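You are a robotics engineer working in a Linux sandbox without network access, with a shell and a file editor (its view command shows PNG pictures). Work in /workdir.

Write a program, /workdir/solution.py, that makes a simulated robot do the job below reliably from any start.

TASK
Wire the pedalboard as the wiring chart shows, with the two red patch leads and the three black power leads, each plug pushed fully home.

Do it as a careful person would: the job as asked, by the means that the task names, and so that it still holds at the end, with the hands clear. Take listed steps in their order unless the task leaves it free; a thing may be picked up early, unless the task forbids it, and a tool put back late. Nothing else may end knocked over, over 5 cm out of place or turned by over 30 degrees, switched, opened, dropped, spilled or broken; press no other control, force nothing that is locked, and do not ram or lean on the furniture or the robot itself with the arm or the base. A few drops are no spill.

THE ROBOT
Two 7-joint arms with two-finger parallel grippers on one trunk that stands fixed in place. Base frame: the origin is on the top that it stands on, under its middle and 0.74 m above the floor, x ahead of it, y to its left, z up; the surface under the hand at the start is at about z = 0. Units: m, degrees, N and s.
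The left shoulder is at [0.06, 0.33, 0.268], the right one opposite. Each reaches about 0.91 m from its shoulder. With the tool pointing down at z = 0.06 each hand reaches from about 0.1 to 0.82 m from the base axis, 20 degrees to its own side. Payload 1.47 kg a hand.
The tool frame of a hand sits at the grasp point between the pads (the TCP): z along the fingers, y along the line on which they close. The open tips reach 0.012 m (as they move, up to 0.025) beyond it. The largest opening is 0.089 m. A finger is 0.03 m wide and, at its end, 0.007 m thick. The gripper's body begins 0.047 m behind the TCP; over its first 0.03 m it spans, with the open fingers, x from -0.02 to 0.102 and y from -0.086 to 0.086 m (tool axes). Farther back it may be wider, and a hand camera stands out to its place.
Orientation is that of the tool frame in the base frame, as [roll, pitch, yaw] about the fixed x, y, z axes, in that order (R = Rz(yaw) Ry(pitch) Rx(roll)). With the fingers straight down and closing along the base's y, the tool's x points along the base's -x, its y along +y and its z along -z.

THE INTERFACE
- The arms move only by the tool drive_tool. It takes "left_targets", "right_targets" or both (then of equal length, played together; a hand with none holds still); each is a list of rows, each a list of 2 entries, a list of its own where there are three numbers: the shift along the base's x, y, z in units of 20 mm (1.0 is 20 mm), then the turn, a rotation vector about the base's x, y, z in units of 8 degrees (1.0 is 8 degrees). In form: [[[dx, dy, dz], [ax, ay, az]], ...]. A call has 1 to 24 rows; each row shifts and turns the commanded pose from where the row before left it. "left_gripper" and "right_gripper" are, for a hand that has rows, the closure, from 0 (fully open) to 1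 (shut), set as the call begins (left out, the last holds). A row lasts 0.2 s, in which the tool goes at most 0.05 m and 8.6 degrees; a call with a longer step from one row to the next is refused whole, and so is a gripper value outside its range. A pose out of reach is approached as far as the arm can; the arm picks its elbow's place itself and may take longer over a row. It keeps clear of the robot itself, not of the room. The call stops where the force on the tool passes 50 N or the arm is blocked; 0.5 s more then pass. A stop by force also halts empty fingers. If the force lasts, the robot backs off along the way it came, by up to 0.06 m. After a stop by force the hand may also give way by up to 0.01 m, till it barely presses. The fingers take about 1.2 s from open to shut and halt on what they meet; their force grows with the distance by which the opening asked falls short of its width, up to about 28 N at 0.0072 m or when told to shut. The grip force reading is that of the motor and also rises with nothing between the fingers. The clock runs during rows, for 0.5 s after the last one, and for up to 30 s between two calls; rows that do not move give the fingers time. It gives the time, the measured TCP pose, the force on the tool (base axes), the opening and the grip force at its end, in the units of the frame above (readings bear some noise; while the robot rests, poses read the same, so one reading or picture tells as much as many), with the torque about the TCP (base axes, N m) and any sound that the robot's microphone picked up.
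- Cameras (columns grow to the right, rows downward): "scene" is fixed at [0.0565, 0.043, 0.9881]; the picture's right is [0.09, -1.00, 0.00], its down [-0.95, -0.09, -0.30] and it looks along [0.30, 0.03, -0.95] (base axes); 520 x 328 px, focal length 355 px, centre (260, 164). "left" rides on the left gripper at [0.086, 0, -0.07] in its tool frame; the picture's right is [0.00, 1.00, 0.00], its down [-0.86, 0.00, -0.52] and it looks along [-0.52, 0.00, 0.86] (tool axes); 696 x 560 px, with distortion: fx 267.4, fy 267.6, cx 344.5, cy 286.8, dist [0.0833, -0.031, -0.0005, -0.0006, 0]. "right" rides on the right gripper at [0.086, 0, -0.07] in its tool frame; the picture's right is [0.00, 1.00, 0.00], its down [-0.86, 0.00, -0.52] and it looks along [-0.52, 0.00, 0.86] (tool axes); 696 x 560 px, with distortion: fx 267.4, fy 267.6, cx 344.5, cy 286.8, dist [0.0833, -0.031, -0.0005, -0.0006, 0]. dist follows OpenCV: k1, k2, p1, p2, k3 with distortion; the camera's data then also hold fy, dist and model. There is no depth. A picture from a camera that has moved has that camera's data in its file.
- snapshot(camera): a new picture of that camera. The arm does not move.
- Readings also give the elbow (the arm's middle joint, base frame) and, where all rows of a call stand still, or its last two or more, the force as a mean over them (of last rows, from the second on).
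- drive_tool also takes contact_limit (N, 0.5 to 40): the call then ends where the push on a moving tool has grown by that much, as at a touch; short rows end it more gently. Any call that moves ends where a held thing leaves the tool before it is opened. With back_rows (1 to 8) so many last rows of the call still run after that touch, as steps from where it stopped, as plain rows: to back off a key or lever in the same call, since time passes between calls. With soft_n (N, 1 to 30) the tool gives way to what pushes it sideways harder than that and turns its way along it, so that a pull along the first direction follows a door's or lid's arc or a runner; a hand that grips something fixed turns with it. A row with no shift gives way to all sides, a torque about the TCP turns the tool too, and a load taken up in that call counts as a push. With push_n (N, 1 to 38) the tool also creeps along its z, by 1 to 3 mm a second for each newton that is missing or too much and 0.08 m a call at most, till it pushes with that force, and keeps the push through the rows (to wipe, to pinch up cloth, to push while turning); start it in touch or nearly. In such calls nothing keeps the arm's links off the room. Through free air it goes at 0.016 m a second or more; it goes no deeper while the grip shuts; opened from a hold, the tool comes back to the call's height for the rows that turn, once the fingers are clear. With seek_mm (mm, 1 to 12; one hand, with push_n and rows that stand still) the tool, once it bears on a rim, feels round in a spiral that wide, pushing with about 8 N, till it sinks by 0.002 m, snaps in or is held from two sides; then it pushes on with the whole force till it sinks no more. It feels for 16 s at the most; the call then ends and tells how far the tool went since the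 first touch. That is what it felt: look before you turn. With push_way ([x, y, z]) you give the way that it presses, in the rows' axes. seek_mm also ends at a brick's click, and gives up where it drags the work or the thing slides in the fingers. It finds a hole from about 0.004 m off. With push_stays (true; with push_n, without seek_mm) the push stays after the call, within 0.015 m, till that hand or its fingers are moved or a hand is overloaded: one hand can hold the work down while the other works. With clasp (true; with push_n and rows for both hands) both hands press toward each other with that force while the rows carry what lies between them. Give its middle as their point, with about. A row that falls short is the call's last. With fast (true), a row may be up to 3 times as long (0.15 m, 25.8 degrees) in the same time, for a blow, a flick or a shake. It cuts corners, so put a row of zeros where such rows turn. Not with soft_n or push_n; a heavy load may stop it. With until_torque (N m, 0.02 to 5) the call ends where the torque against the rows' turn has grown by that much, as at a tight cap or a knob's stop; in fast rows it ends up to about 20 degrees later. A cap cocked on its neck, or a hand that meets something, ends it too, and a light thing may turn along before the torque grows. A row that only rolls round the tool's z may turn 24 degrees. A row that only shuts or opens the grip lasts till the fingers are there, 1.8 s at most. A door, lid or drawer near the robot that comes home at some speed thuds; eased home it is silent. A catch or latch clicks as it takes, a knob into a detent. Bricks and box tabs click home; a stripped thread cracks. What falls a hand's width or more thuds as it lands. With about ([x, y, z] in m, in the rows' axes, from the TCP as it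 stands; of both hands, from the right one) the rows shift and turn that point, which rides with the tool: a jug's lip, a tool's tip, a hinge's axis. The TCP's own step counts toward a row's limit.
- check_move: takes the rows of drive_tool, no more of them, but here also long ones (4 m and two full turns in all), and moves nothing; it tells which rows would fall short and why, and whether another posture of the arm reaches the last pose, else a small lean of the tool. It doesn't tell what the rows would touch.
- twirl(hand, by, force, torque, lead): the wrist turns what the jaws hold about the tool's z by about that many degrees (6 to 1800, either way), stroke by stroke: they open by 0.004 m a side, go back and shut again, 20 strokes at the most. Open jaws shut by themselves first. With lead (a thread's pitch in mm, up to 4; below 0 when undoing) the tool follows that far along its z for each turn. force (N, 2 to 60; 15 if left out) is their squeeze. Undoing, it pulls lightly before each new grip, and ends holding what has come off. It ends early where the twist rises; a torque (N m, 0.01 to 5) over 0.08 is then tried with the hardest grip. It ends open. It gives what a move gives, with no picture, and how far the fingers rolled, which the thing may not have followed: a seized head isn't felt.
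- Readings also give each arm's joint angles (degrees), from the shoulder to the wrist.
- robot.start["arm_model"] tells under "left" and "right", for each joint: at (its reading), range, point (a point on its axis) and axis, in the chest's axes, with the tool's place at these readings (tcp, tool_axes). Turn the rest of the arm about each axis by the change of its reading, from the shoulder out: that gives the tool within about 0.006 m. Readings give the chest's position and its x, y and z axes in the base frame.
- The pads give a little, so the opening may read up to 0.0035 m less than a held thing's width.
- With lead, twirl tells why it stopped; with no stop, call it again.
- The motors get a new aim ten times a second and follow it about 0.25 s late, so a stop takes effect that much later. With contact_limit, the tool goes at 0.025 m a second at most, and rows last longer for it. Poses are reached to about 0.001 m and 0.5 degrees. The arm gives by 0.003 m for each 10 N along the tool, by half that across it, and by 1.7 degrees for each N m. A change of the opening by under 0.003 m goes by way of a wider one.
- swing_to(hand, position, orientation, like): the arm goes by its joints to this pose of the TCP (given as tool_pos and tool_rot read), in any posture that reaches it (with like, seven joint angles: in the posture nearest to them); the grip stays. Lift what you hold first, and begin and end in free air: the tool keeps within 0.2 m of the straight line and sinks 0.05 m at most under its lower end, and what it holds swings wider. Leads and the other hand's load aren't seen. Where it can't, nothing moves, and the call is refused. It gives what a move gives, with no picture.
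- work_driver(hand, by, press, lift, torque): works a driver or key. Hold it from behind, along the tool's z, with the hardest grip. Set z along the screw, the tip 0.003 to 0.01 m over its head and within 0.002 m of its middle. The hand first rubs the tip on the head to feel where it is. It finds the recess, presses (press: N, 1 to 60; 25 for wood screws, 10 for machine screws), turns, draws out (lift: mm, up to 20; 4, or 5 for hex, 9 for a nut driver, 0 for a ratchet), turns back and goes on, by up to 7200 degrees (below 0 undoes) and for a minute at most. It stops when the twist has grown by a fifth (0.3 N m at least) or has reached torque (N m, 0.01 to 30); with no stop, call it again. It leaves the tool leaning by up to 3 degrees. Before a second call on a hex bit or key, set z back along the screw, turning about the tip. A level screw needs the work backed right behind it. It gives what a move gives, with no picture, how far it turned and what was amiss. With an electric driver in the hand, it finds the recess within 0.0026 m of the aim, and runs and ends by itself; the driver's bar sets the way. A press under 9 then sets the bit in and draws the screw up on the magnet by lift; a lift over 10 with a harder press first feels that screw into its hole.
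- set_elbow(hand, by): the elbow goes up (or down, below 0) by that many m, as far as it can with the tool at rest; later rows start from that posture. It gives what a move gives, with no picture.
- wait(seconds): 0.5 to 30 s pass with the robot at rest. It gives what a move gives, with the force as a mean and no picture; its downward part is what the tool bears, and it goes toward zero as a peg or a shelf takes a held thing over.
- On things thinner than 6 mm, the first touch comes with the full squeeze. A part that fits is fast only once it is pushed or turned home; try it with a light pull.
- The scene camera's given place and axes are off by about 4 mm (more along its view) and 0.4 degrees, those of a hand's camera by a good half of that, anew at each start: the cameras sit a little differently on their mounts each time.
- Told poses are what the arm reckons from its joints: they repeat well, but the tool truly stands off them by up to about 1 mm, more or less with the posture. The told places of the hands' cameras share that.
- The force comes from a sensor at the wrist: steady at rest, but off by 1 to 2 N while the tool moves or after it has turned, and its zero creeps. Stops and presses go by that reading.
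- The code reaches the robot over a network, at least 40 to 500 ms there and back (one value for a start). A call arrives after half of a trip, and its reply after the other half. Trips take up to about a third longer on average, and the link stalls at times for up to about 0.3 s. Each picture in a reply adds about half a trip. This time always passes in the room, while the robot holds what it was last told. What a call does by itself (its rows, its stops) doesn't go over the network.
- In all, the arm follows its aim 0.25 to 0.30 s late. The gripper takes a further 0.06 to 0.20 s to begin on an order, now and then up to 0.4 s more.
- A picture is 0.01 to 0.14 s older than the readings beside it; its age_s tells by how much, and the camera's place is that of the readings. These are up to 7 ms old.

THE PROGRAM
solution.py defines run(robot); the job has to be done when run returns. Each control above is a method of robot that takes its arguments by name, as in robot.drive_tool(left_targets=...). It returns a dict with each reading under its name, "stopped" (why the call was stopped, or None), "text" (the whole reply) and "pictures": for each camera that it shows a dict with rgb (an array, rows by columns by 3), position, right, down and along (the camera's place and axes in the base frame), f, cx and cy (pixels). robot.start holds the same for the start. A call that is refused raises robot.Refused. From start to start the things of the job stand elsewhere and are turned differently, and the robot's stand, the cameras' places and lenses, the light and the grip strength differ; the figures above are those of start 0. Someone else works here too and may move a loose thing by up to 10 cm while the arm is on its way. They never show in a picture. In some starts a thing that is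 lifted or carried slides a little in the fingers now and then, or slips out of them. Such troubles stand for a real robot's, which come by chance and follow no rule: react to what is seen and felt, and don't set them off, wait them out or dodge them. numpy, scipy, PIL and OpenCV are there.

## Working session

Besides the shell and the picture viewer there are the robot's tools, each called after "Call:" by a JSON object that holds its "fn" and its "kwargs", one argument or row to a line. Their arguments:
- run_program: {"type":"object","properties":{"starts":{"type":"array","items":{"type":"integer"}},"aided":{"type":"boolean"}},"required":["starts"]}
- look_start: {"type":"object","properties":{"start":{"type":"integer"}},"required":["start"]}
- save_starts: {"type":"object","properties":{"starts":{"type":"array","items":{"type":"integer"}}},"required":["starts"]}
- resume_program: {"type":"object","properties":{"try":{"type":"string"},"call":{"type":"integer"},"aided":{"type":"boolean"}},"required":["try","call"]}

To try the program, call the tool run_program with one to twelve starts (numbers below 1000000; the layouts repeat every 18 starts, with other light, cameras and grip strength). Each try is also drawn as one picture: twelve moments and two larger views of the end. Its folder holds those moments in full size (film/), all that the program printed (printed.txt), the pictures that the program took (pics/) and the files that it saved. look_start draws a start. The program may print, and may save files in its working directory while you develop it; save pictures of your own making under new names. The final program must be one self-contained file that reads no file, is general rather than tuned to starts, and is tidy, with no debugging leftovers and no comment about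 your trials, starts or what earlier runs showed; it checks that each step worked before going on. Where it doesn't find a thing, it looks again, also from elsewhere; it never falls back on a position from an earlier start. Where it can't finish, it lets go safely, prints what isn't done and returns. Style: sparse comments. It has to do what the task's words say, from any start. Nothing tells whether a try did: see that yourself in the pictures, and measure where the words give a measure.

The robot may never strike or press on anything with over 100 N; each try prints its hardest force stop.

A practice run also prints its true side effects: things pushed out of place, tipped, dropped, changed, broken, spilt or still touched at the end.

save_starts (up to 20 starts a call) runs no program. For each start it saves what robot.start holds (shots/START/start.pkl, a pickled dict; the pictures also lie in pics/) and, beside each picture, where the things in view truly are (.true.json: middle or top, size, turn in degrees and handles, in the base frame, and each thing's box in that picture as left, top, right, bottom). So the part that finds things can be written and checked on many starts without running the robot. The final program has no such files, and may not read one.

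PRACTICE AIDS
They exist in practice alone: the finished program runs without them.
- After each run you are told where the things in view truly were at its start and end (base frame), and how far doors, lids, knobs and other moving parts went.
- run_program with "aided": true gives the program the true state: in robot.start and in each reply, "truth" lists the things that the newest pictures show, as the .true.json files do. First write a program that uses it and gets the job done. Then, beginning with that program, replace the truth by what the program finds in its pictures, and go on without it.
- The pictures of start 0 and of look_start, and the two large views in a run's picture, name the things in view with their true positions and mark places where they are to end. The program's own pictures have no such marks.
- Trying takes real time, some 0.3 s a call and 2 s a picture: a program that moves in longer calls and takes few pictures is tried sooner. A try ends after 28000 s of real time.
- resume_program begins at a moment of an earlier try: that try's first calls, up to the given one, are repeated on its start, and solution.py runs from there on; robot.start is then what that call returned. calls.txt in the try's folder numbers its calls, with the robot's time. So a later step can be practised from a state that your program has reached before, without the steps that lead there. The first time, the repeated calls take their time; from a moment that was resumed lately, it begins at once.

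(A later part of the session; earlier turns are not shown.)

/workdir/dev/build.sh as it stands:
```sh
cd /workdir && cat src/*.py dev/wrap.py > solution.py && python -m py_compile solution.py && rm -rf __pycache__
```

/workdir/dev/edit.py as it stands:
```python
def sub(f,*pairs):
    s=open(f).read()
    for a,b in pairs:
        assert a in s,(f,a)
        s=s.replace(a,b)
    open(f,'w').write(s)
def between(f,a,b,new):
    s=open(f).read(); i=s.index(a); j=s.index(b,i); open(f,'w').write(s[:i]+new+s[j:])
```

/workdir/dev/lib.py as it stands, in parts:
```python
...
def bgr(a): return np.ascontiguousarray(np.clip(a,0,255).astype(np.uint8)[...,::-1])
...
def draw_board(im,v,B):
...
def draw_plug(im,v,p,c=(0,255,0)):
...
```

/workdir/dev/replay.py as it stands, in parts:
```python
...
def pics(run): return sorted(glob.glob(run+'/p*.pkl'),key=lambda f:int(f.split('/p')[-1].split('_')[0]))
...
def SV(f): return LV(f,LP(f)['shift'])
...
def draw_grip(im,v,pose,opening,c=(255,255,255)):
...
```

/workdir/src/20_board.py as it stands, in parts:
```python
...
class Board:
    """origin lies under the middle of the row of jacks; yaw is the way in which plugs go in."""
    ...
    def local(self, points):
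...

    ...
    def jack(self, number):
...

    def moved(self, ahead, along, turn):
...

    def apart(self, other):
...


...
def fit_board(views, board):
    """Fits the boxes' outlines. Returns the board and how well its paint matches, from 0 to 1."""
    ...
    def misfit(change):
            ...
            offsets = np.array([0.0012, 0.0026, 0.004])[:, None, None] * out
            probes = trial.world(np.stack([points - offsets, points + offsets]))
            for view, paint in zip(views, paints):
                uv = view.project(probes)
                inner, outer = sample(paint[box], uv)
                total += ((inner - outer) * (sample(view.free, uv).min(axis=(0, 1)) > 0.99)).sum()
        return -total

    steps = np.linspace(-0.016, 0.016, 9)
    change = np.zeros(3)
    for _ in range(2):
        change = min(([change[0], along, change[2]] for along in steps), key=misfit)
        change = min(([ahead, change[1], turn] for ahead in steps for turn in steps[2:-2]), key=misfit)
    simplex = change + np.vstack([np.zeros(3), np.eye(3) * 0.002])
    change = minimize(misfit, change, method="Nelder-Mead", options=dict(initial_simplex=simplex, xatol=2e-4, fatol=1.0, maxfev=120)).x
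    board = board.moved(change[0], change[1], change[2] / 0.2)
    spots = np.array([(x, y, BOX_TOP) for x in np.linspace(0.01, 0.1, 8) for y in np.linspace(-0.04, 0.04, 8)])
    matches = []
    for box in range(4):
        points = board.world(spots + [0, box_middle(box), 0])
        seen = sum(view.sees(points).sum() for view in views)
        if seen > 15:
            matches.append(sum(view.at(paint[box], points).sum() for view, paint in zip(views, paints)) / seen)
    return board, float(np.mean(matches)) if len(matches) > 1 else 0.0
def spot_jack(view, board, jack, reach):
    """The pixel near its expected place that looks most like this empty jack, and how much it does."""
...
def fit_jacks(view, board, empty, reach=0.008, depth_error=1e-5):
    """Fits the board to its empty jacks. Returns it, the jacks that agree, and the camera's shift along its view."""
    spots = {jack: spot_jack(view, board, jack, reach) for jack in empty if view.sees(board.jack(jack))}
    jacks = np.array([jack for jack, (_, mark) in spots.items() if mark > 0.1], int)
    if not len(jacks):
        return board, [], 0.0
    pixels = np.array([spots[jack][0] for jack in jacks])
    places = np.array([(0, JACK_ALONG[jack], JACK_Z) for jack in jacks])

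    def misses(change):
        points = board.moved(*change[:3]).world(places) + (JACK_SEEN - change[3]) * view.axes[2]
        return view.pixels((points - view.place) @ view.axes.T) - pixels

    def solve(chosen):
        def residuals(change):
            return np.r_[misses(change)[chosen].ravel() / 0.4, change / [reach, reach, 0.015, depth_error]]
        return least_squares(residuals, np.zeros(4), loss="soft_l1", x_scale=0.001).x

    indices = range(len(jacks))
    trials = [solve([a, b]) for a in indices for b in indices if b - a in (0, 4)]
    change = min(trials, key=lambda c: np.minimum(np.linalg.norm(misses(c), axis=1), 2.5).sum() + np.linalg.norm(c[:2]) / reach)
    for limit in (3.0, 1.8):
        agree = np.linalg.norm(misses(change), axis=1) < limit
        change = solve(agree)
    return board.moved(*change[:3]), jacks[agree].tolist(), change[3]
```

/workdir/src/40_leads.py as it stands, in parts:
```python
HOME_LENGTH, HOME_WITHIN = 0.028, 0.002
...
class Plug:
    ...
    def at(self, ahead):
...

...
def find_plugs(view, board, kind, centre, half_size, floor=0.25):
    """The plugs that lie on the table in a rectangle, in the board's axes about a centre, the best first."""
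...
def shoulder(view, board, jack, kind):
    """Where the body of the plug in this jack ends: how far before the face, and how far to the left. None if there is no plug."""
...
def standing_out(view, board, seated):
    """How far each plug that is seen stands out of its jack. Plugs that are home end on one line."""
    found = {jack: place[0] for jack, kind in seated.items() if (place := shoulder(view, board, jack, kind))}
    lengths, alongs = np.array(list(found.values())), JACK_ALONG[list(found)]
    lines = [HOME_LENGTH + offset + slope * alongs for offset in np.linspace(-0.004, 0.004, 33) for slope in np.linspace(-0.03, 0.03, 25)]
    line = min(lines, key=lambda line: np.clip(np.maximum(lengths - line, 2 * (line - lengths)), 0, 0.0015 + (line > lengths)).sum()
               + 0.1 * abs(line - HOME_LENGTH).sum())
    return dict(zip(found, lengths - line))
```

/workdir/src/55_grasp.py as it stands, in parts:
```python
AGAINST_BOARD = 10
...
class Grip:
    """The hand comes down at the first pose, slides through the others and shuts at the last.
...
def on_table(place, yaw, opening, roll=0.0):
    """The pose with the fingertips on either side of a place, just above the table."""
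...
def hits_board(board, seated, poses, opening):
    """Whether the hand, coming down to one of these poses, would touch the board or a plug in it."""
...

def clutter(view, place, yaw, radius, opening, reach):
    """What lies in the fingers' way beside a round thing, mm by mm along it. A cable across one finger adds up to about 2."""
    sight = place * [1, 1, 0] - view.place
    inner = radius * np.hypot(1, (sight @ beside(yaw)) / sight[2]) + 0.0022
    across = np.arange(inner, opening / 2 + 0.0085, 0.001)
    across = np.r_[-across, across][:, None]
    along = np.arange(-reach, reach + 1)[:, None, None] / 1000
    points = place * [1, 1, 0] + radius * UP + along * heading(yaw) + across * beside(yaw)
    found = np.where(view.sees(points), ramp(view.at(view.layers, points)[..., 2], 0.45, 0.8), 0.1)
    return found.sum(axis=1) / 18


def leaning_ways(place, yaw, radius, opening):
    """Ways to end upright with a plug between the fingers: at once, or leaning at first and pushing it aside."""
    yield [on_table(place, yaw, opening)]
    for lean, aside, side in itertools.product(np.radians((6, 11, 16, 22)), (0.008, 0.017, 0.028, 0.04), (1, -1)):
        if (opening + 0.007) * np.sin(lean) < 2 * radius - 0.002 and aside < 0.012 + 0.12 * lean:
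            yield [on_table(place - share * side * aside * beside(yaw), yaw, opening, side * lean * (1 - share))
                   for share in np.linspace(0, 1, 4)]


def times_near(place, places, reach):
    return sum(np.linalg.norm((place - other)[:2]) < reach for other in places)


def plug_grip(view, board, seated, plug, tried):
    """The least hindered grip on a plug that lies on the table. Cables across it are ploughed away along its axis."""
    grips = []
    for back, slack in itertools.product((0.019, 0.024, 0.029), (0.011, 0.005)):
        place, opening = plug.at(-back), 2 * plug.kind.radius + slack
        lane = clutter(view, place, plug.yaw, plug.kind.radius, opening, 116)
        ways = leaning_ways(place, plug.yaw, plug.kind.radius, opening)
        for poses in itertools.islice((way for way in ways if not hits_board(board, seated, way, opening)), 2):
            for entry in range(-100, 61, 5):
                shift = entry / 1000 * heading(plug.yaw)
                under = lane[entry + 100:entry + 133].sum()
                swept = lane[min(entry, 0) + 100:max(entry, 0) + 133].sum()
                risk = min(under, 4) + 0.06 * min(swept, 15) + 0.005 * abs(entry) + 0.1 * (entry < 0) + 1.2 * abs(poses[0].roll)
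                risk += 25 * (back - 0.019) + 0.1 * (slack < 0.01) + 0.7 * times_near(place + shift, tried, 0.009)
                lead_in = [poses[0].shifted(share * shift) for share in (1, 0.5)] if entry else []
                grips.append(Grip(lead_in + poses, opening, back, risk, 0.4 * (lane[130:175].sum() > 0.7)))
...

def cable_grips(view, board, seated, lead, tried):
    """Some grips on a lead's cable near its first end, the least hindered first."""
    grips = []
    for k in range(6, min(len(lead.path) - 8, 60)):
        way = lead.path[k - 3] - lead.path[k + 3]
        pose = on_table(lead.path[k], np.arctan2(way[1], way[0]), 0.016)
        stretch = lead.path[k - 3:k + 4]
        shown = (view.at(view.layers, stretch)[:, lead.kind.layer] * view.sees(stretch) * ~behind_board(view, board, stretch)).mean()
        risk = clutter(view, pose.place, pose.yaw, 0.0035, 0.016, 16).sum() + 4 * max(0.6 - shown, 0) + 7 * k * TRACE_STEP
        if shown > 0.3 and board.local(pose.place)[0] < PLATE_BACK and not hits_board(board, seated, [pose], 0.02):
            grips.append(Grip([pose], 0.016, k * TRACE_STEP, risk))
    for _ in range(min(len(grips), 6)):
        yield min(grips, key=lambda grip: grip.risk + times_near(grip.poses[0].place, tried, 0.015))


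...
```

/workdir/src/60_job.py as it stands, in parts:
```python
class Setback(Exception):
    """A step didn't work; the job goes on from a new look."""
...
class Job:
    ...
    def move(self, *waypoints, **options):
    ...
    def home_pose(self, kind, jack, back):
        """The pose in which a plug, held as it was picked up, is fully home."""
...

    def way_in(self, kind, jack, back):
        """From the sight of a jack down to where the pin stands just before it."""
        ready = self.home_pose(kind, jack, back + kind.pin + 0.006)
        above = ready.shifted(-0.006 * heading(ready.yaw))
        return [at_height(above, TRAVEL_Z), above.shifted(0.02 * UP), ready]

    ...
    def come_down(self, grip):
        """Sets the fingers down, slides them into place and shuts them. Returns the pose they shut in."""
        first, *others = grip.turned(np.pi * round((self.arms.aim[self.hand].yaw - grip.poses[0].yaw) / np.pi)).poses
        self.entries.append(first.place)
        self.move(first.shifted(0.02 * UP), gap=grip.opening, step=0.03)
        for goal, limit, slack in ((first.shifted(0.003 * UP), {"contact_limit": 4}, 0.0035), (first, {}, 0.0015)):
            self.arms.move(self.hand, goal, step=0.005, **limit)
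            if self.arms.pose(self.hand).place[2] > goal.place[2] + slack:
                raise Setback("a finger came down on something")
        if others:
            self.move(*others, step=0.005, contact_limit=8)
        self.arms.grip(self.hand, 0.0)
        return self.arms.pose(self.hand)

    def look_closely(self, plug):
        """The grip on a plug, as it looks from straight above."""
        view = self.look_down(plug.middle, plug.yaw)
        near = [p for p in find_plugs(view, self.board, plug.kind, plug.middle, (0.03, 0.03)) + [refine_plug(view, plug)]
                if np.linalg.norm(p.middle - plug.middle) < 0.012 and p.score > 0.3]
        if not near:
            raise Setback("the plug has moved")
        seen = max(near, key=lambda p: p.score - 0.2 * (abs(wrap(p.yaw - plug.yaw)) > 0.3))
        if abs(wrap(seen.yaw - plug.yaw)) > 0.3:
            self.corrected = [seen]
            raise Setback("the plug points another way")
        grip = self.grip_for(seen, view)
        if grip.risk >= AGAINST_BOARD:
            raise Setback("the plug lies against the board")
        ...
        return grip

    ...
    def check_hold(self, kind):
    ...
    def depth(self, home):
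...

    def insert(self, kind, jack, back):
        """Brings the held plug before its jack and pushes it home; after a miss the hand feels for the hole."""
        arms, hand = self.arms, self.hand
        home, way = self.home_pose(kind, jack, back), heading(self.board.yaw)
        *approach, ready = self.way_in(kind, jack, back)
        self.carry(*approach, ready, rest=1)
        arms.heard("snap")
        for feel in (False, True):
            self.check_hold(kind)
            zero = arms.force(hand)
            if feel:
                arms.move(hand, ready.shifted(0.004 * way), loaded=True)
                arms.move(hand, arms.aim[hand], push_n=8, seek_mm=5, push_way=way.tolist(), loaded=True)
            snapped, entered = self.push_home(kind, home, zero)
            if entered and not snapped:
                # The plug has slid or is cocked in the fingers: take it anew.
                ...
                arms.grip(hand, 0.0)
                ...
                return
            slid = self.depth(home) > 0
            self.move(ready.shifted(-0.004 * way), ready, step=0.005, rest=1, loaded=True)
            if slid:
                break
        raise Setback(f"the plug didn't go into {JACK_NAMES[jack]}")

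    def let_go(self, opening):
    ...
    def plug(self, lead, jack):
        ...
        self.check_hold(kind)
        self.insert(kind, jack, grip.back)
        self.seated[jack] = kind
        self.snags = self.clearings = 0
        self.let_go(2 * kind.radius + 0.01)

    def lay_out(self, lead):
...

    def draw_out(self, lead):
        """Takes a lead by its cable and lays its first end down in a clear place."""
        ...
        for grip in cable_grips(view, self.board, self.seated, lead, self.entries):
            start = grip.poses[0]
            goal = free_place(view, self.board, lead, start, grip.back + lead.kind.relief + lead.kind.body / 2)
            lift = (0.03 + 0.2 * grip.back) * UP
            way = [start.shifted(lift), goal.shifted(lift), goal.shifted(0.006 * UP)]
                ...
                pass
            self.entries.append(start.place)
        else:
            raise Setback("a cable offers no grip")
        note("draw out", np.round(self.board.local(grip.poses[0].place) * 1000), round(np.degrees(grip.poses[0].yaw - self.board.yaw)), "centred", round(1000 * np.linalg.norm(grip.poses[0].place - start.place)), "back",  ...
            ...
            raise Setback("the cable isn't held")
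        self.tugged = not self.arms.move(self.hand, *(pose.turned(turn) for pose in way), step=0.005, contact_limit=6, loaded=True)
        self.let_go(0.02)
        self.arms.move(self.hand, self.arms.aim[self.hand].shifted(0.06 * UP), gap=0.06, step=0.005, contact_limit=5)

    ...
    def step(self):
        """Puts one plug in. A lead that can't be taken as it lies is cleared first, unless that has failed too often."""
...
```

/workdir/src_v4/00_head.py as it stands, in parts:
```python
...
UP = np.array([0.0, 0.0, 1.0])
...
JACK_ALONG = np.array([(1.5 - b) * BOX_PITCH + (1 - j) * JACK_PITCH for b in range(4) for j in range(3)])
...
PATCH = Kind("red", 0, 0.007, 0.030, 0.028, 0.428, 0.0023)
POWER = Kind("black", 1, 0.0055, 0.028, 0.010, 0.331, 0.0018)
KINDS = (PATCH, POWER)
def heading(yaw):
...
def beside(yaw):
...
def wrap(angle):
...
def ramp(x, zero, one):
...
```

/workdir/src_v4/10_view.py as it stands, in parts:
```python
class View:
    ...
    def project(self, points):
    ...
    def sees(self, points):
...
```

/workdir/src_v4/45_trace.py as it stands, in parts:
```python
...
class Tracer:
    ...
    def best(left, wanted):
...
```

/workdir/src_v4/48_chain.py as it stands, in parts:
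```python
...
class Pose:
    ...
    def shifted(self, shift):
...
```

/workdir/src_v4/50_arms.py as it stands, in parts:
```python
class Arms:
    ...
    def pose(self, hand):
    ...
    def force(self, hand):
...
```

```bash
cd /workdir && cat > dev/hover.py <<'E'
exec(open('/workdir/dev/replay.py').read())
# python dev/hover.py run:n,n ... ; the first close look at or after each n
ims=[]
for a in sys.argv[1:]:
    run,ns=a.split(':'); run='runs/'+run
    for n0 in map(int,ns.split(',')):
        f=[f for f in pics(run) if int(f.split('/p')[-1].split('_')[0])>=n0 and ('closely' in f or 'draw_out' in f)][0]
        v=SV(f); B=Board(*v.p['board']); seated={j:PATCH if k=='red' else POWER for j,k in v.p['seated'].items()}
        im=bgr(v.rgb); ps=[p for k in KINDS for p in find_plugs(v,B,k,v.place,(0.02,0.02))]; t=''
        if ps and 'closely' in f:
            p=min(ps,key=lambda p:np.linalg.norm((p.middle-v.place)[:2])-0.02*p.score); g=plug_grip(v,B,seated,p,[]); draw_plug(im,v,p); t='k%.2f'%g.risk
            if g.poses: draw_grip(im,v,g.poses[0],g.opening)
        u=v.project(v.place*[1,1,0]).astype(int); im=cv2.copyMakeBorder(im,150,150,150,150,0)
        c=cv2.resize(im[u[1]+20:u[1]+280,u[0]+20:u[0]+280],(420,420)); cv2.putText(c,f[9:22]+' '+t,(5,15),0,0.5,(255,255,255)); ims.append(c)
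while len(ims)%3: ims.append(0*ims[0])
cv2.imwrite('v/a.png',np.vstack([np.hstack(ims[k:k+3]) for k in range(0,len(ims),3)]))
E
python dev/hover.py 021_start73:91,106,154,236 021_start80:34 021_start82:434,438,673 021_start85:457
```

```text
(no output)
```

View /workdir/v/a.png

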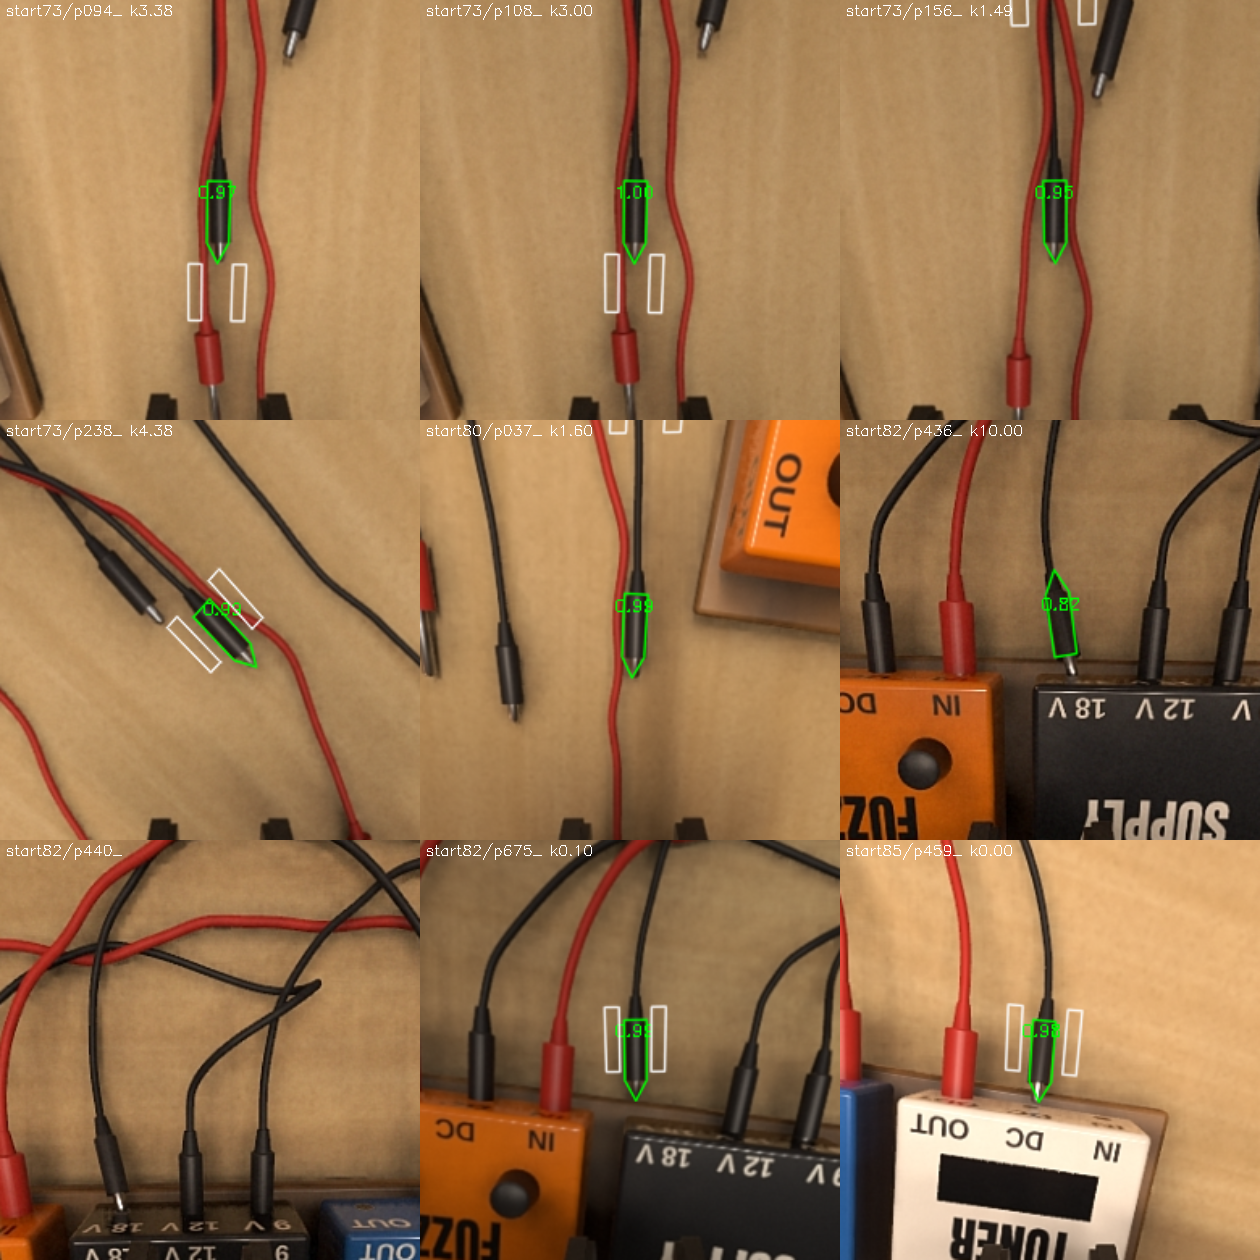

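```bash
cd /workdir && cat > /tmp/a.py <<'E'
exec(open('/workdir/dev/replay.py').read())
run='runs/021_start76'
ims=[]
for f in [f for f in pics(run) if 'sight' in f and 299<int(f.split('/p')[-1].split('_')[0])<335]:
    v=SV(f); B=Board(*v.p['board']); im=bgr(v.rgb*1.3)
    for j in range(12):
        if j in v.p['seated']: continue
        u,m=spot_jack(v,B,j,0.008); print(f[-22:],j,v.sees(B.jack(j)),round(m,2),np.round(u-v.project(B.jack(j)),1))
        cv2.circle(im,tuple(v.project(B.jack(j)).round().astype(int).tolist()),9,(0,255,0),1)
    im[v.free<0.5]=im[v.free<0.5]*0.7+np.array([0,0,60])
    ims.append(cv2.resize(im[120:400,110:590],None,fx=1.4,fy=1.4))
cv2.imwrite('v/a.png',np.hstack(ims[:2]))
E
python /tmp/a.py
```

```text
76/p311_sight_jack.pkl 0 False 0.0 [-18.5  -6.1]
76/p311_sight_jack.pkl 5 True 0.31 [ 1.3 -5.7]
76/p311_sight_jack.pkl 7 True 0.82 [ 0.8 -3.1]
76/p311_sight_jack.pkl 10 True 0.67 [1.5 0.1]
76/p313_sight_jack.pkl 0 True 0.0 [18.   5.7]
76/p313_sight_jack.pkl 5 True 0.33 [ 0.4 -5.1]
76/p313_sight_jack.pkl 7 True 0.7 [ 0.4 -2.8]
76/p313_sight_jack.pkl 10 True 0.58 [2.5 0.4]
76/p331_sight_jack.pkl 0 False 0.0 [-18.4  -6.1]
76/p331_sight_jack.pkl 5 True 0.35 [-0.9 -0.7]
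76/p331_sight_jack.pkl 7 True 0.86 [ 0.9 -0.8]
76/p331_sight_jack.pkl 10 True 0.67 [ 1.1 -1. ]
```

View /workdir/v/a.png

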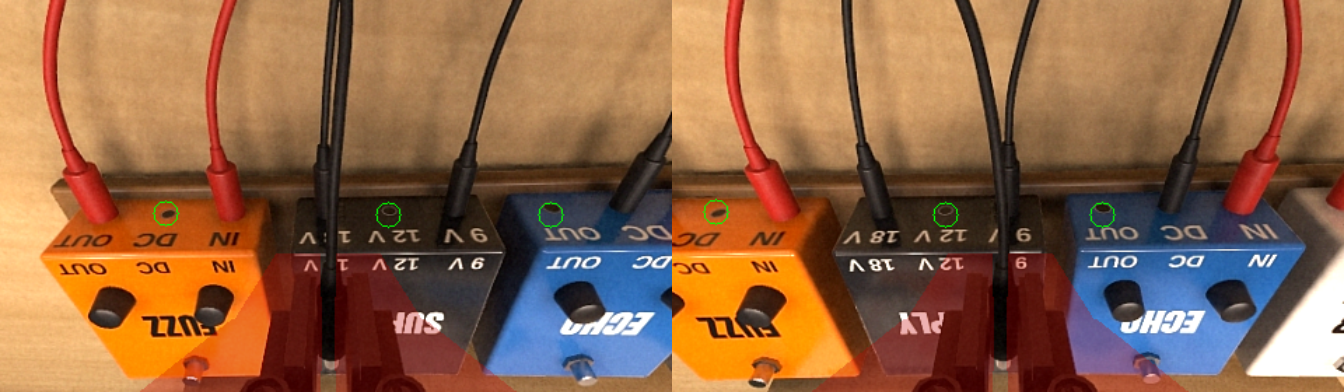

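```bash
cd /workdir && cat > /tmp/a.py <<'E'
exec(open('/workdir/dev/replay.py').read())
run='runs/021_start76'
fs=[f for f in pics(run) if ('overview' in f or 'find_board' in f) and 255<int(f.split('/p')[-1].split('_')[0])<335]
ims=[]
for f in fs:
    v=SV(f); B=Board(*v.p['board']); b,m=fit_board([v],B); c,m2=fit_board([v],b)
    t=[t for t in v.p['truth'] if t['name']=='pedalboard']
    print(f[-20:],*[(np.round(x.origin[:2]*1e3,1).tolist(),round(np.degrees(x.yaw),2)) for x in (B,b,c)],round(m,2),round(m2,2),t and t[0]['yaw']+90)
    im=bgr(v.rgb); draw_board(im,v,b); ims.append(cv2.resize(im[240:450,100:600],None,fx=1.3,fy=1.3))
cv2.imwrite('v/a.png',np.hstack(ims[1:3]))
E
python /tmp/a.py
```

```text
76/p260_overview.pkl ([425.1, -20.4], np.float64(5.34)) ([425.5, -19.9], np.float64(5.28)) ([425.5, -19.9], np.float64(5.28)) 0.73 0.73 5.0
76/p299_overview.pkl ([424.2, -20.4], np.float64(5.13)) ([434.6, -21.0], np.float64(5.2)) ([430.4, -23.2], np.float64(6.69)) 0.86 0.81 7.0
76/p320_overview.pkl ([434.6, -21.0], np.float64(5.2)) ([431.3, -21.6], np.float64(6.78)) ([431.3, -21.6], np.float64(6.78)) 0.74 0.74 7.0
```

View /workdir/v/a.png

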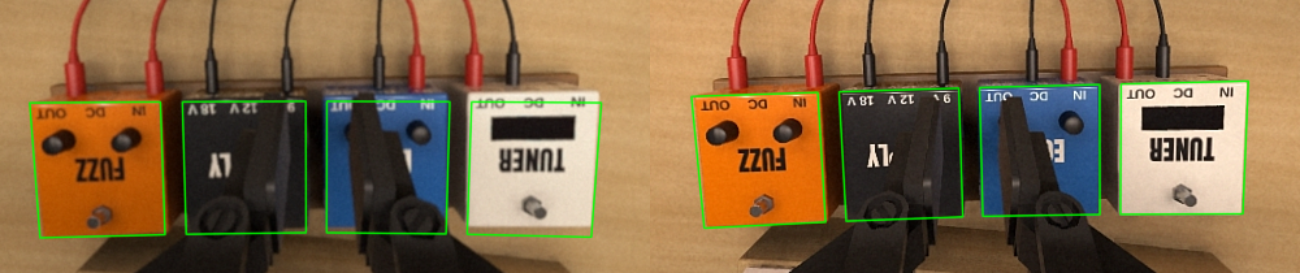

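```bash
cd /workdir && cat > /tmp/e.py <<'E'
exec(open('/workdir/dev/edit.py').read())
between('src/20_board.py','    steps = np.linspace(-0.016','    board = board.moved(change[0]','''    def settled(change):
        simplex = change + np.vstack([np.zeros(3), np.eye(3) * 0.0015])
        return minimize(misfit, change, method="Nelder-Mead", options=dict(initial_simplex=simplex, xatol=2e-4, fatol=0.3, maxfev=120)).x

    steps = np.linspace(-0.016, 0.016, 13)
    along = min(steps, key=lambda along: misfit([0, along, 0]))
    trials = sorted((np.array([ahead, along, turn]) for ahead in steps for turn in steps[2:-2]), key=misfit)
    change = min(map(settled, trials[:5]), key=misfit)
''')
sub('src/20_board.py',('if b - a in (0, 4)]','if b - a in (0, min(len(jacks) // 2, 4))]'),('change / [reach, reach, 0.015, depth_error]','change / [reach, reach, 0.025, depth_error]'))
E
python /tmp/e.py; cat > /tmp/b.py <<'E'
exec(open('/workdir/dev/replay.py').read())
res=[]; rng=np.random.default_rng(0)
for run in sorted(glob.glob('runs/0[12]*_start*')):
    fs=pics(run)
    for k,f in enumerate(fs):
        if 'overview' not in f: continue
        nxt=[g for g in fs[k+1:] if 'sight_jack' in g or 'overview' in g][:1]
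        if not nxt or 'sight_jack' not in nxt[0]: continue
        v=SV(f); B=Board(*v.p['board']); s=SV(nxt[0])
        T,js,_=fit_jacks(s,Board(*s.p['board']),[j for j in range(12) if j not in s.p['seated']])
        if len(js)<3: 
            if len(js)<2: print('few',nxt[0],js)
            continue
        t=time.time(); a,m=fit_board([v],B); dt=time.time()-t
        others=[fit_board([v],a.moved(*rng.uniform(-1,1,3)*[0.008,0.008,0.03]))[0] for _ in range(2)]
        j=js[len(js)//2]
        r=[np.linalg.norm(a.jack(j)-T.jack(j))*1e3,max(o.apart(a) for o in others)*1e3]
        res.append(r+[m,dt])
        if max(r)>4: print(f,np.round(r,1))
res=np.array(res); print(len(res)); print(np.round(np.percentile(res,[0,10,50,90,100],axis=0),2))
E
python /tmp/b.py
```

```text
few runs/020_start55/p418_sight_jack.pkl [11]
few runs/020_start55/p750_sight_jack.pkl [5]
few runs/020_start55/p764_sight_jack.pkl [5]
few runs/020_start60/p463_sight_jack.pkl [10]
115
[[0.06 0.03 0.72 0.14]
 [0.32 0.08 0.74 0.18]
 [1.09 0.17 0.78 0.26]
 [2.07 0.61 0.82 0.33]
 [3.19 3.72 0.84 0.41]]
```

```bash
cd /workdir && cat > /tmp/e.py <<'E'
exec(open('/workdir/dev/edit.py').read())
f='src/55_grasp.py'
between(f,'def clutter','def cable_grips','''def clutter(view, place, yaw, radius, opening, reach):
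    """What lies in the way of the right and of the left finger beside a round thing, mm by mm along it.

    A cable across one finger adds up to about 2."""
    sight = place * [1, 1, 0] - view.place
    inner = radius * np.hypot(1, (sight @ beside(yaw)) / sight[2]) + 0.0022
    across = np.array([[-1], [1]]) * np.arange(inner, opening / 2 + 0.0085, 0.001)
    along = np.arange(-reach, reach + 1)[:, None, None, None] / 1000
    points = place * [1, 1, 0] + radius * UP + along * heading(yaw) + across[..., None] * beside(yaw)
    found = np.where(view.sees(points), ramp(view.at(view.layers, points)[..., 2], 0.45, 0.8), 0.1)
    return found.sum(axis=2) / 18


def pushing_aside(place, yaw, opening, side, lean, aside, leaning):
    """The finger on one side starts raised and pushes a plug away. leaning is how much of the lean is left, step by step."""
    return [on_table(place - share * side * aside * beside(yaw), yaw, opening, side * lean * left)
            for share, left in zip(np.linspace(0, 1, len(leaning)), leaning)]


def leaning_ways(place, yaw, radius, opening):
    """Ways to end upright with a plug between the fingers: at once, or leaning away from something tall."""
    yield [on_table(place, yaw, opening)]
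    for lean, aside, side in itertools.product(np.radians((6, 11, 16, 22)), (0.008, 0.017, 0.028, 0.04), (1, -1)):
        if (opening + 0.007) * np.sin(lean) < 2 * radius - 0.002 and aside < 0.012 + 0.12 * lean:
            yield pushing_aside(place, yaw, opening, side, lean, aside, np.linspace(1, 0, 4))


def times_near(place, places, reach):
    return sum(np.linalg.norm((place - other)[:2]) < reach for other in places)


def plug_grip(view, board, seated, plug, tried):
    """The least hindered grip on a plug that lies on the table.

    Cables across it are ploughed away along its axis; a finger steps over one that lies alongside."""
    grips = []
    for back, slack in itertools.product((0.019, 0.024, 0.029), (0.011, 0.005)):
        place, opening = plug.at(-back), 2 * plug.kind.radius + slack
        lanes = clutter(view, place, plug.yaw, plug.kind.radius, opening, 116)
        free = (way for way in leaning_ways(place, plug.yaw, plug.kind.radius, opening) if not hits_board(board, seated, way, opening))
        ways = [(way, lanes.sum(axis=1)) for way in itertools.islice(free, 2)]
        for side, (low, high) in ((1, lanes.T), (-1, lanes.T[::-1])):
            way = pushing_aside(place, plug.yaw, opening, side, 0.0056 / (opening + 0.007), 0.016 + slack / 2, (1, 1, 1, 1, 0))
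            if not hits_board(board, seated, way, opening):
                ways.append((way, low + 0.004 + 0.02 * high + np.maximum(high - 0.36, 0)))
        for poses, lane in ways:
            alike = [pose.place for pose in tried if np.sign(pose.roll) == np.sign(poses[0].roll)]
            base = 1.2 * abs(poses[0].roll) + 25 * (back - 0.019) + 0.1 * (slack < 0.01) + 0.4 * times_near(place, alike, 0.05)
            for entry in range(-100, 61, 5):
                shift = entry / 1000 * heading(plug.yaw)
                under = lane[entry + 100:entry + 133].sum()
                swept = lane[min(entry, 0) + 100:max(entry, 0) + 133].sum()
                risk = base + min(under, 4) + 0.06 * min(swept, 15) + 0.005 * abs(entry) + 0.1 * (entry < 0)
                risk += 0.4 * times_near(poses[0].place + shift, alike, 0.009)
                lead_in = [poses[0].shifted(share * shift) for share in (1, 0.5)] if entry else []
                grips.append(Grip(lead_in + poses, opening, back, risk, 0.4 * (lanes[130:175].sum() > 0.7)))
    for grip in sorted(grips, key=lambda grip: grip.risk):
        if not hits_board(board, seated, grip.poses[:2], grip.opening):
            return grip
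    return Grip([], 0.0, 0.0, AGAINST_BOARD)


''')
sub(f,('grip.risk + times_near(grip.poses[0].place, tried, 0.015))','grip.risk + times_near(grip.poses[0].place, [pose.place for pose in tried], 0.015))'))
sub('src/40_leads.py',('''    found = {jack: place[0] for jack, kind in seated.items() if (place := shoulder(view, board, jack, kind))}
''','''    near = [jack for jack in seated if abs(JACK_ALONG[jack] - board.local(view.place)[1]) < 0.2]
    found = {jack: place[0] for jack in near if (place := shoulder(view, board, jack, seated[jack]))}
'''),('''np.clip(np.maximum(lengths - line, 2 * (line - lengths)), 0, 0.0015 + (line > lengths)).sum()
               + 0.1 * abs(line - HOME_LENGTH).sum())''','''(abs(np.clip(lengths - line, -0.003, 0.0012)) + 0.1 * abs(line - HOME_LENGTH)).sum())'''))
f='src/60_job.py'
sub(f,('self.entries.append(first.place)','self.entries.append(first)'),
('''                pass
            self.entries.append(start.place)
        else:''','''                pass
        else:'''),
('''            start = grip.poses[0]
            goal = free_place''','''            start = grip.poses[0]
            self.entries.append(start)
            goal = free_place'''),
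('''        seen = max(near, key=lambda p: p.score - 0.2 * (abs(wrap(p.yaw - plug.yaw)) > 0.3))
        if abs(wrap(seen.yaw - plug.yaw)) > 0.3:
            self.corrected = [seen]
            raise Setback("the plug points another way")
''','''        best = max(near, key=lambda p: p.score)
        seen = max((p for p in near if abs(wrap(p.yaw - plug.yaw)) < 0.3), key=lambda p: p.score, default=None)
        if seen is None or best.score > max(seen.score + 0.25, 0.9):
            self.corrected = [best] * (best.score > 0.9)
            raise Setback("the plug lies otherwise than it seemed")
'''),
('''    def way_in(self, kind, jack, back):
        """From the sight of a jack down to where the pin stands just before it."""
        ready = self.home_pose(kind, jack, back + kind.pin + 0.006)
''','''    def way_in(self, kind, jack, back):
        """From the sight of a jack down to where the pin stands just before it."""
        ready = self.home_pose(kind, jack, back + kind.pin + 0.007)
'''),
('''    def insert(self, kind, jack, back):''','''    def insert(self, kind, jack, grip):'''),
('''        home, way = self.home_pose(kind, jack, back), heading(self.board.yaw)
        *approach, ready = self.way_in(kind, jack, back)
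''','''        home, way = self.home_pose(kind, jack, grip.back), heading(self.board.yaw)
        # Fingers that slid into place may have pushed the plug ahead of them.
        *approach, ready = self.way_in(kind, jack, grip.back + 0.008 * (len(grip.poses) > 1))
'''),
('''                arms.move(hand, ready.shifted(0.004 * way), loaded=True)
''','''                arms.move(hand, ready.shifted((reached - self.depth(home) - 0.003) * way), step=0.005, loaded=True)
'''),
('''            slid = self.depth(home) > 0
''','''            reached = self.depth(home)
'''),('            if slid:\n','            if reached > 0:\n'),
('self.insert(kind, jack, grip.back)','self.insert(kind, jack, grip)'),
('''        self.snags = self.clearings = 0
''','''        self.snags = self.clearings = 0
        self.entries, self.attempts = [], []
'''),
('step=0.005, contact_limit=6, loaded=True)\n        self.let_go(0.02)','step=0.005, contact_limit=5, loaded=True)\n        self.let_go(0.02)'),
)
sub(f,('''        for feel in (False, True):
            self.check_hold(kind)
            zero = arms.force(hand)
            if feel:
                arms.move(hand, ready.shifted((reached - self.depth(home) - 0.003) * way), step=0.005, loaded=True)
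''','''        stopped_at = None
        for _ in range(2):
            self.check_hold(kind)
            zero = arms.force(hand)
            if stopped_at is not None:
                arms.move(hand, home.shifted((min(stopped_at, -kind.pin) - 0.003) * way), step=0.005, loaded=True)
'''),('reached = self.depth(home)','stopped_at = self.depth(home)'),('if reached > 0','if stopped_at > 0'))
E
python /tmp/e.py; sed -n '/def insert/,/def let_go/p' src/60_job.py; python dev/hover.py 021_start73:91,154,236 021_start80:34 020_start55:312,323; cat > /tmp/a.py <<'E'
exec(open('/workdir/dev/replay.py').read())
import collections
C=collections.Counter()
for f in sorted(glob.glob('runs/02*/p*closely*')):
    v=SV(f); B=Board(*v.p['board']); seated={j:PATCH if k=='red' else POWER for j,k in v.p['seated'].items()}
    ps=[p for k in KINDS for p in find_plugs(v,B,k,v.place,(0.012,0.012))]
    if not ps: continue
    p=min(ps,key=lambda p:np.linalg.norm((p.middle-v.place)[:2])-0.02*p.score); t=time.time(); g=plug_grip(v,B,seated,p,[]); t=time.time()-t
    if g.poses and len(g.poses)>1: print(f[5:21],'k%.2f'%g.risk,len(g.poses),'roll %.0f'%np.degrees(g.poses[0].roll),'entry %.0f'%(1000*(g.poses[0].place-g.poses[-1].place)@heading(p.yaw)),'%.2fs'%t)
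    else: C['plain']+=1
print(C)
E
python /tmp/a.py
```

```text
    def insert(self, kind, jack, grip):
        """Brings the held plug before its jack and pushes it home; after a miss the hand feels for the hole."""
        arms, hand = self.arms, self.hand
        home, way = self.home_pose(kind, jack, grip.back), heading(self.board.yaw)
        # Fingers that slid into place may have pushed the plug ahead of them.
        *approach, ready = self.way_in(kind, jack, grip.back + 0.008 * (len(grip.poses) > 1))
        self.carry(*approach, ready, rest=1)
        arms.heard("snap")
        stopped_at = None
        for _ in range(2):
            self.check_hold(kind)
            zero = arms.force(hand)
            if stopped_at is not None:
                arms.move(hand, home.shifted((min(stopped_at, -kind.pin) - 0.003) * way), step=0.005, loaded=True)
                arms.move(hand, arms.aim[hand], push_n=8, seek_mm=5, push_way=way.tolist(), loaded=True)
            snapped, entered = self.push_home(kind, home, zero)
            if entered and not snapped:
                # The plug has slid or is cocked in the fingers: take it anew.
                arms.grip(hand, 2 * kind.radius + 0.006)
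                arms.move(hand, arms.aim[hand].shifted(-0.005 * way), loaded=True)
                arms.grip(hand, 0.0)
                snapped = self.holds(kind) and self.push_home(kind, home, zero)[0]
            if snapped:
                return
            stopped_at = self.depth(home)
            self.move(ready.shifted(-0.004 * way), ready, step=0.005, rest=1, loaded=True)
            if stopped_at > 0:
                break
        raise Setback(f"the plug didn't go into {JACK_NAMES[jack]}")

    def let_go(self, opening):
020_start55/p119 k0.13 3 roll 0 entry 5 0.08s
020_start55/p150 k0.36 3 roll 0 entry -20 0.04s
020_start55/p323 k1.93 5 roll -12 entry -0 0.07s
020_start55/p335 k2.25 7 roll -12 entry -45 0.06s
020_start55/p347 k1.32 5 roll -12 entry 0 0.08s
020_start55/p377 k0.77 3 roll 0 entry 45 0.06s
020_start55/p391 k0.79 7 roll 12 entry 15 0.06s
020_start55/p426 k0.65 5 roll -12 entry 0 0.06s
020_start55/p437 k0.76 5 roll 10 entry -0 0.06s
020_start55/p561 k0.57 7 roll 11 entry 5 0.07s
020_start55/p573 k0.58 7 roll 11 entry 5 0.05s
020_start55/p585 k0.57 7 roll 11 entry 5 0.08s
020_start60/p126 k0.50 5 roll -11 entry 0 0.05s
020_start60/p228 k0.13 4 roll -6 entry 0 0.09s
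020_start60/p257 k0.74 3 roll 0 entry 50 0.07s
020_start65/p066 k0.03 3 roll 0 entry 5 0.08s
020_start65/p173 k0.13 4 roll 6 entry -0 0.08s
020_start65/p277 k0.26 3 roll 0 entry 15 0.07s
020_start69/p036 k0.23 4 roll 11 entry -0 0.16s
021_start73/p063 k0.36 3 roll 0 entry -20 0.05s
021_start73/p094 k0.89 7 roll -14 entry 25 0.06s
021_start73/p108 k0.81 7 roll -14 entry 20 0.05s
021_start73/p122 k0.85 7 roll -14 entry 20 0.06s
021_start73/p156 k1.41 7 roll 11 entry -70 0.07s
021_start73/p238 k0.50 5 roll 11 entry -0 0.06s
021_start73/p250 k0.50 5 roll 11 entry -0 0.06s
021_start73/p262 k0.51 5 roll 11 entry -0 0.05s
021_start73/p333 k0.23 4 roll -6 entry -0 0.14s
021_start76/p032 k0.44 4 roll -16 entry 0 0.23s
021_start80/p037 k1.60 6 roll 11 entry -85 0.15s
021_start82/p099 k0.13 4 roll -6 entry 0 0.09s
021_start85/p032 k0.33 4 roll -11 entry -0 0.13s
021_start85/p062 k0.18 3 roll 0 entry 10 0.05s
021_start85/p093 k0.54 5 roll 11 entry 0 0.05s
Counter({'plain': 100})
```

```bash
cd /workdir && sh dev/build.sh && wc -l src/*.py solution.py && cat dev/wrap.py && python -c "import ast;ast.parse(open('solution.py').read())"
```

```text
    76 src/00_head.py
   105 src/10_view.py
   152 src/20_board.py
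    65 src/30_chart.py
   152 src/40_leads.py
   138 src/45_trace.py
   108 src/48_chain.py
    80 src/50_arms.py
   177 src/55_grasp.py
    64 src/57_plan.py
   587 src/60_job.py
  1748 solution.py
  3452 total


# ---- development logging ----
import pickle as _pk, time as _tm, sys as _sys, traceback as _tb
_lf=open('log.txt','w',buffering=1)
def note(*a): print(*a,file=_lf)
def _r3(x): return [round(float(v),1) for v in x]
class _Log:
    def __init__(s,robot):
        s._r=robot; s.start=robot.start; s.Refused=robot.Refused; s.n=0; s.last=robot.start; s.truth=robot.start.get('truth')
    def snapshot(s,camera):
        r=s._r.snapshot(camera=camera); s.n+=1
        p=dict(r['pictures'][camera]); p['png']=cv2.imencode('.png',p.pop('rgb'))[1]
        p['state']={k:v for k,v in s.last.items() if k not in('pictures','text','arm_model','truth')}
        p['truth']=s.truth=r.get('truth'); p['hand']=camera
        f=_sys._getframe(1); p['shift']=getattr(f.f_locals.get('self'),'camera_shift',{}).get(camera)
        f=f.f_back
        while f.f_code.co_name in('look_from','look_down','<listcomp>'): f=f.f_back
        if f.f_code.co_name=='<listcomp>': f=f.f_back
        p['where']=f.f_code.co_name
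        job=f.f_locals.get('self'); b=getattr(job,'board',None)
        p['board']=None if b is None else (b.origin,b.yaw); p['seated']={j:k.name for j,k in getattr(job,'seated',{}).items()}
        _pk.dump(p,open('p%03d_%s.pkl'%(s.n,p['where'].strip('_')),'wb'))
        note('   [%d] snapshot %s %s'%(s.n,camera,p['where']))
        return r
    def check_move(s,**k):
        r=s._r.check_move(**k); s.n+=1; note('   [%d] check'%s.n,list(k),repr(r.get('text'))[:400]); return r
    def __getattr__(s,name):
        def call(**k):
            r=getattr(s._r,name)(**k); s.n+=1; s.last=r
            hs=[h for h in('left','right') if h+'_targets' in k or k.get('hand')==h]
            ex=[l for l in r['text'].split('\n') if not l.startswith(('left_','right_','chest','time','left joints','right joints'))]
            f=_sys._getframe(1)
            while f.f_code.co_name in('go','move','grip','swing','begin','look_from','<listcomp>'): f=f.f_back
            note('   [%d] %.1fs %s%s'%(s.n,r['time_s'],f.f_code.co_name,'~' if name=='swing_to' else ''),*['%s %s %s J%s F%s g%.1f'%(h[0],_r3(np.array(r[h+'_tool_pos'])*1000),r[h+'_tool_rot'],str([round(j) for j in r[h+'_joint angles']]).replace(' ',''),r[h+'_wrist_force'],r[h+'_finger_gap']*1000) for h in hs],' | '.join(ex)[:300])
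            return r
        return call
_run=run
def run(robot):
    t=_tm.time(); c=_tm.process_time()
    try: _run(_Log(robot))
    except Exception:
        note(_tb.format_exc()); raise
    finally: note('real',round(_tm.time()-t),'cpu',round(_tm.process_time()-c))
```

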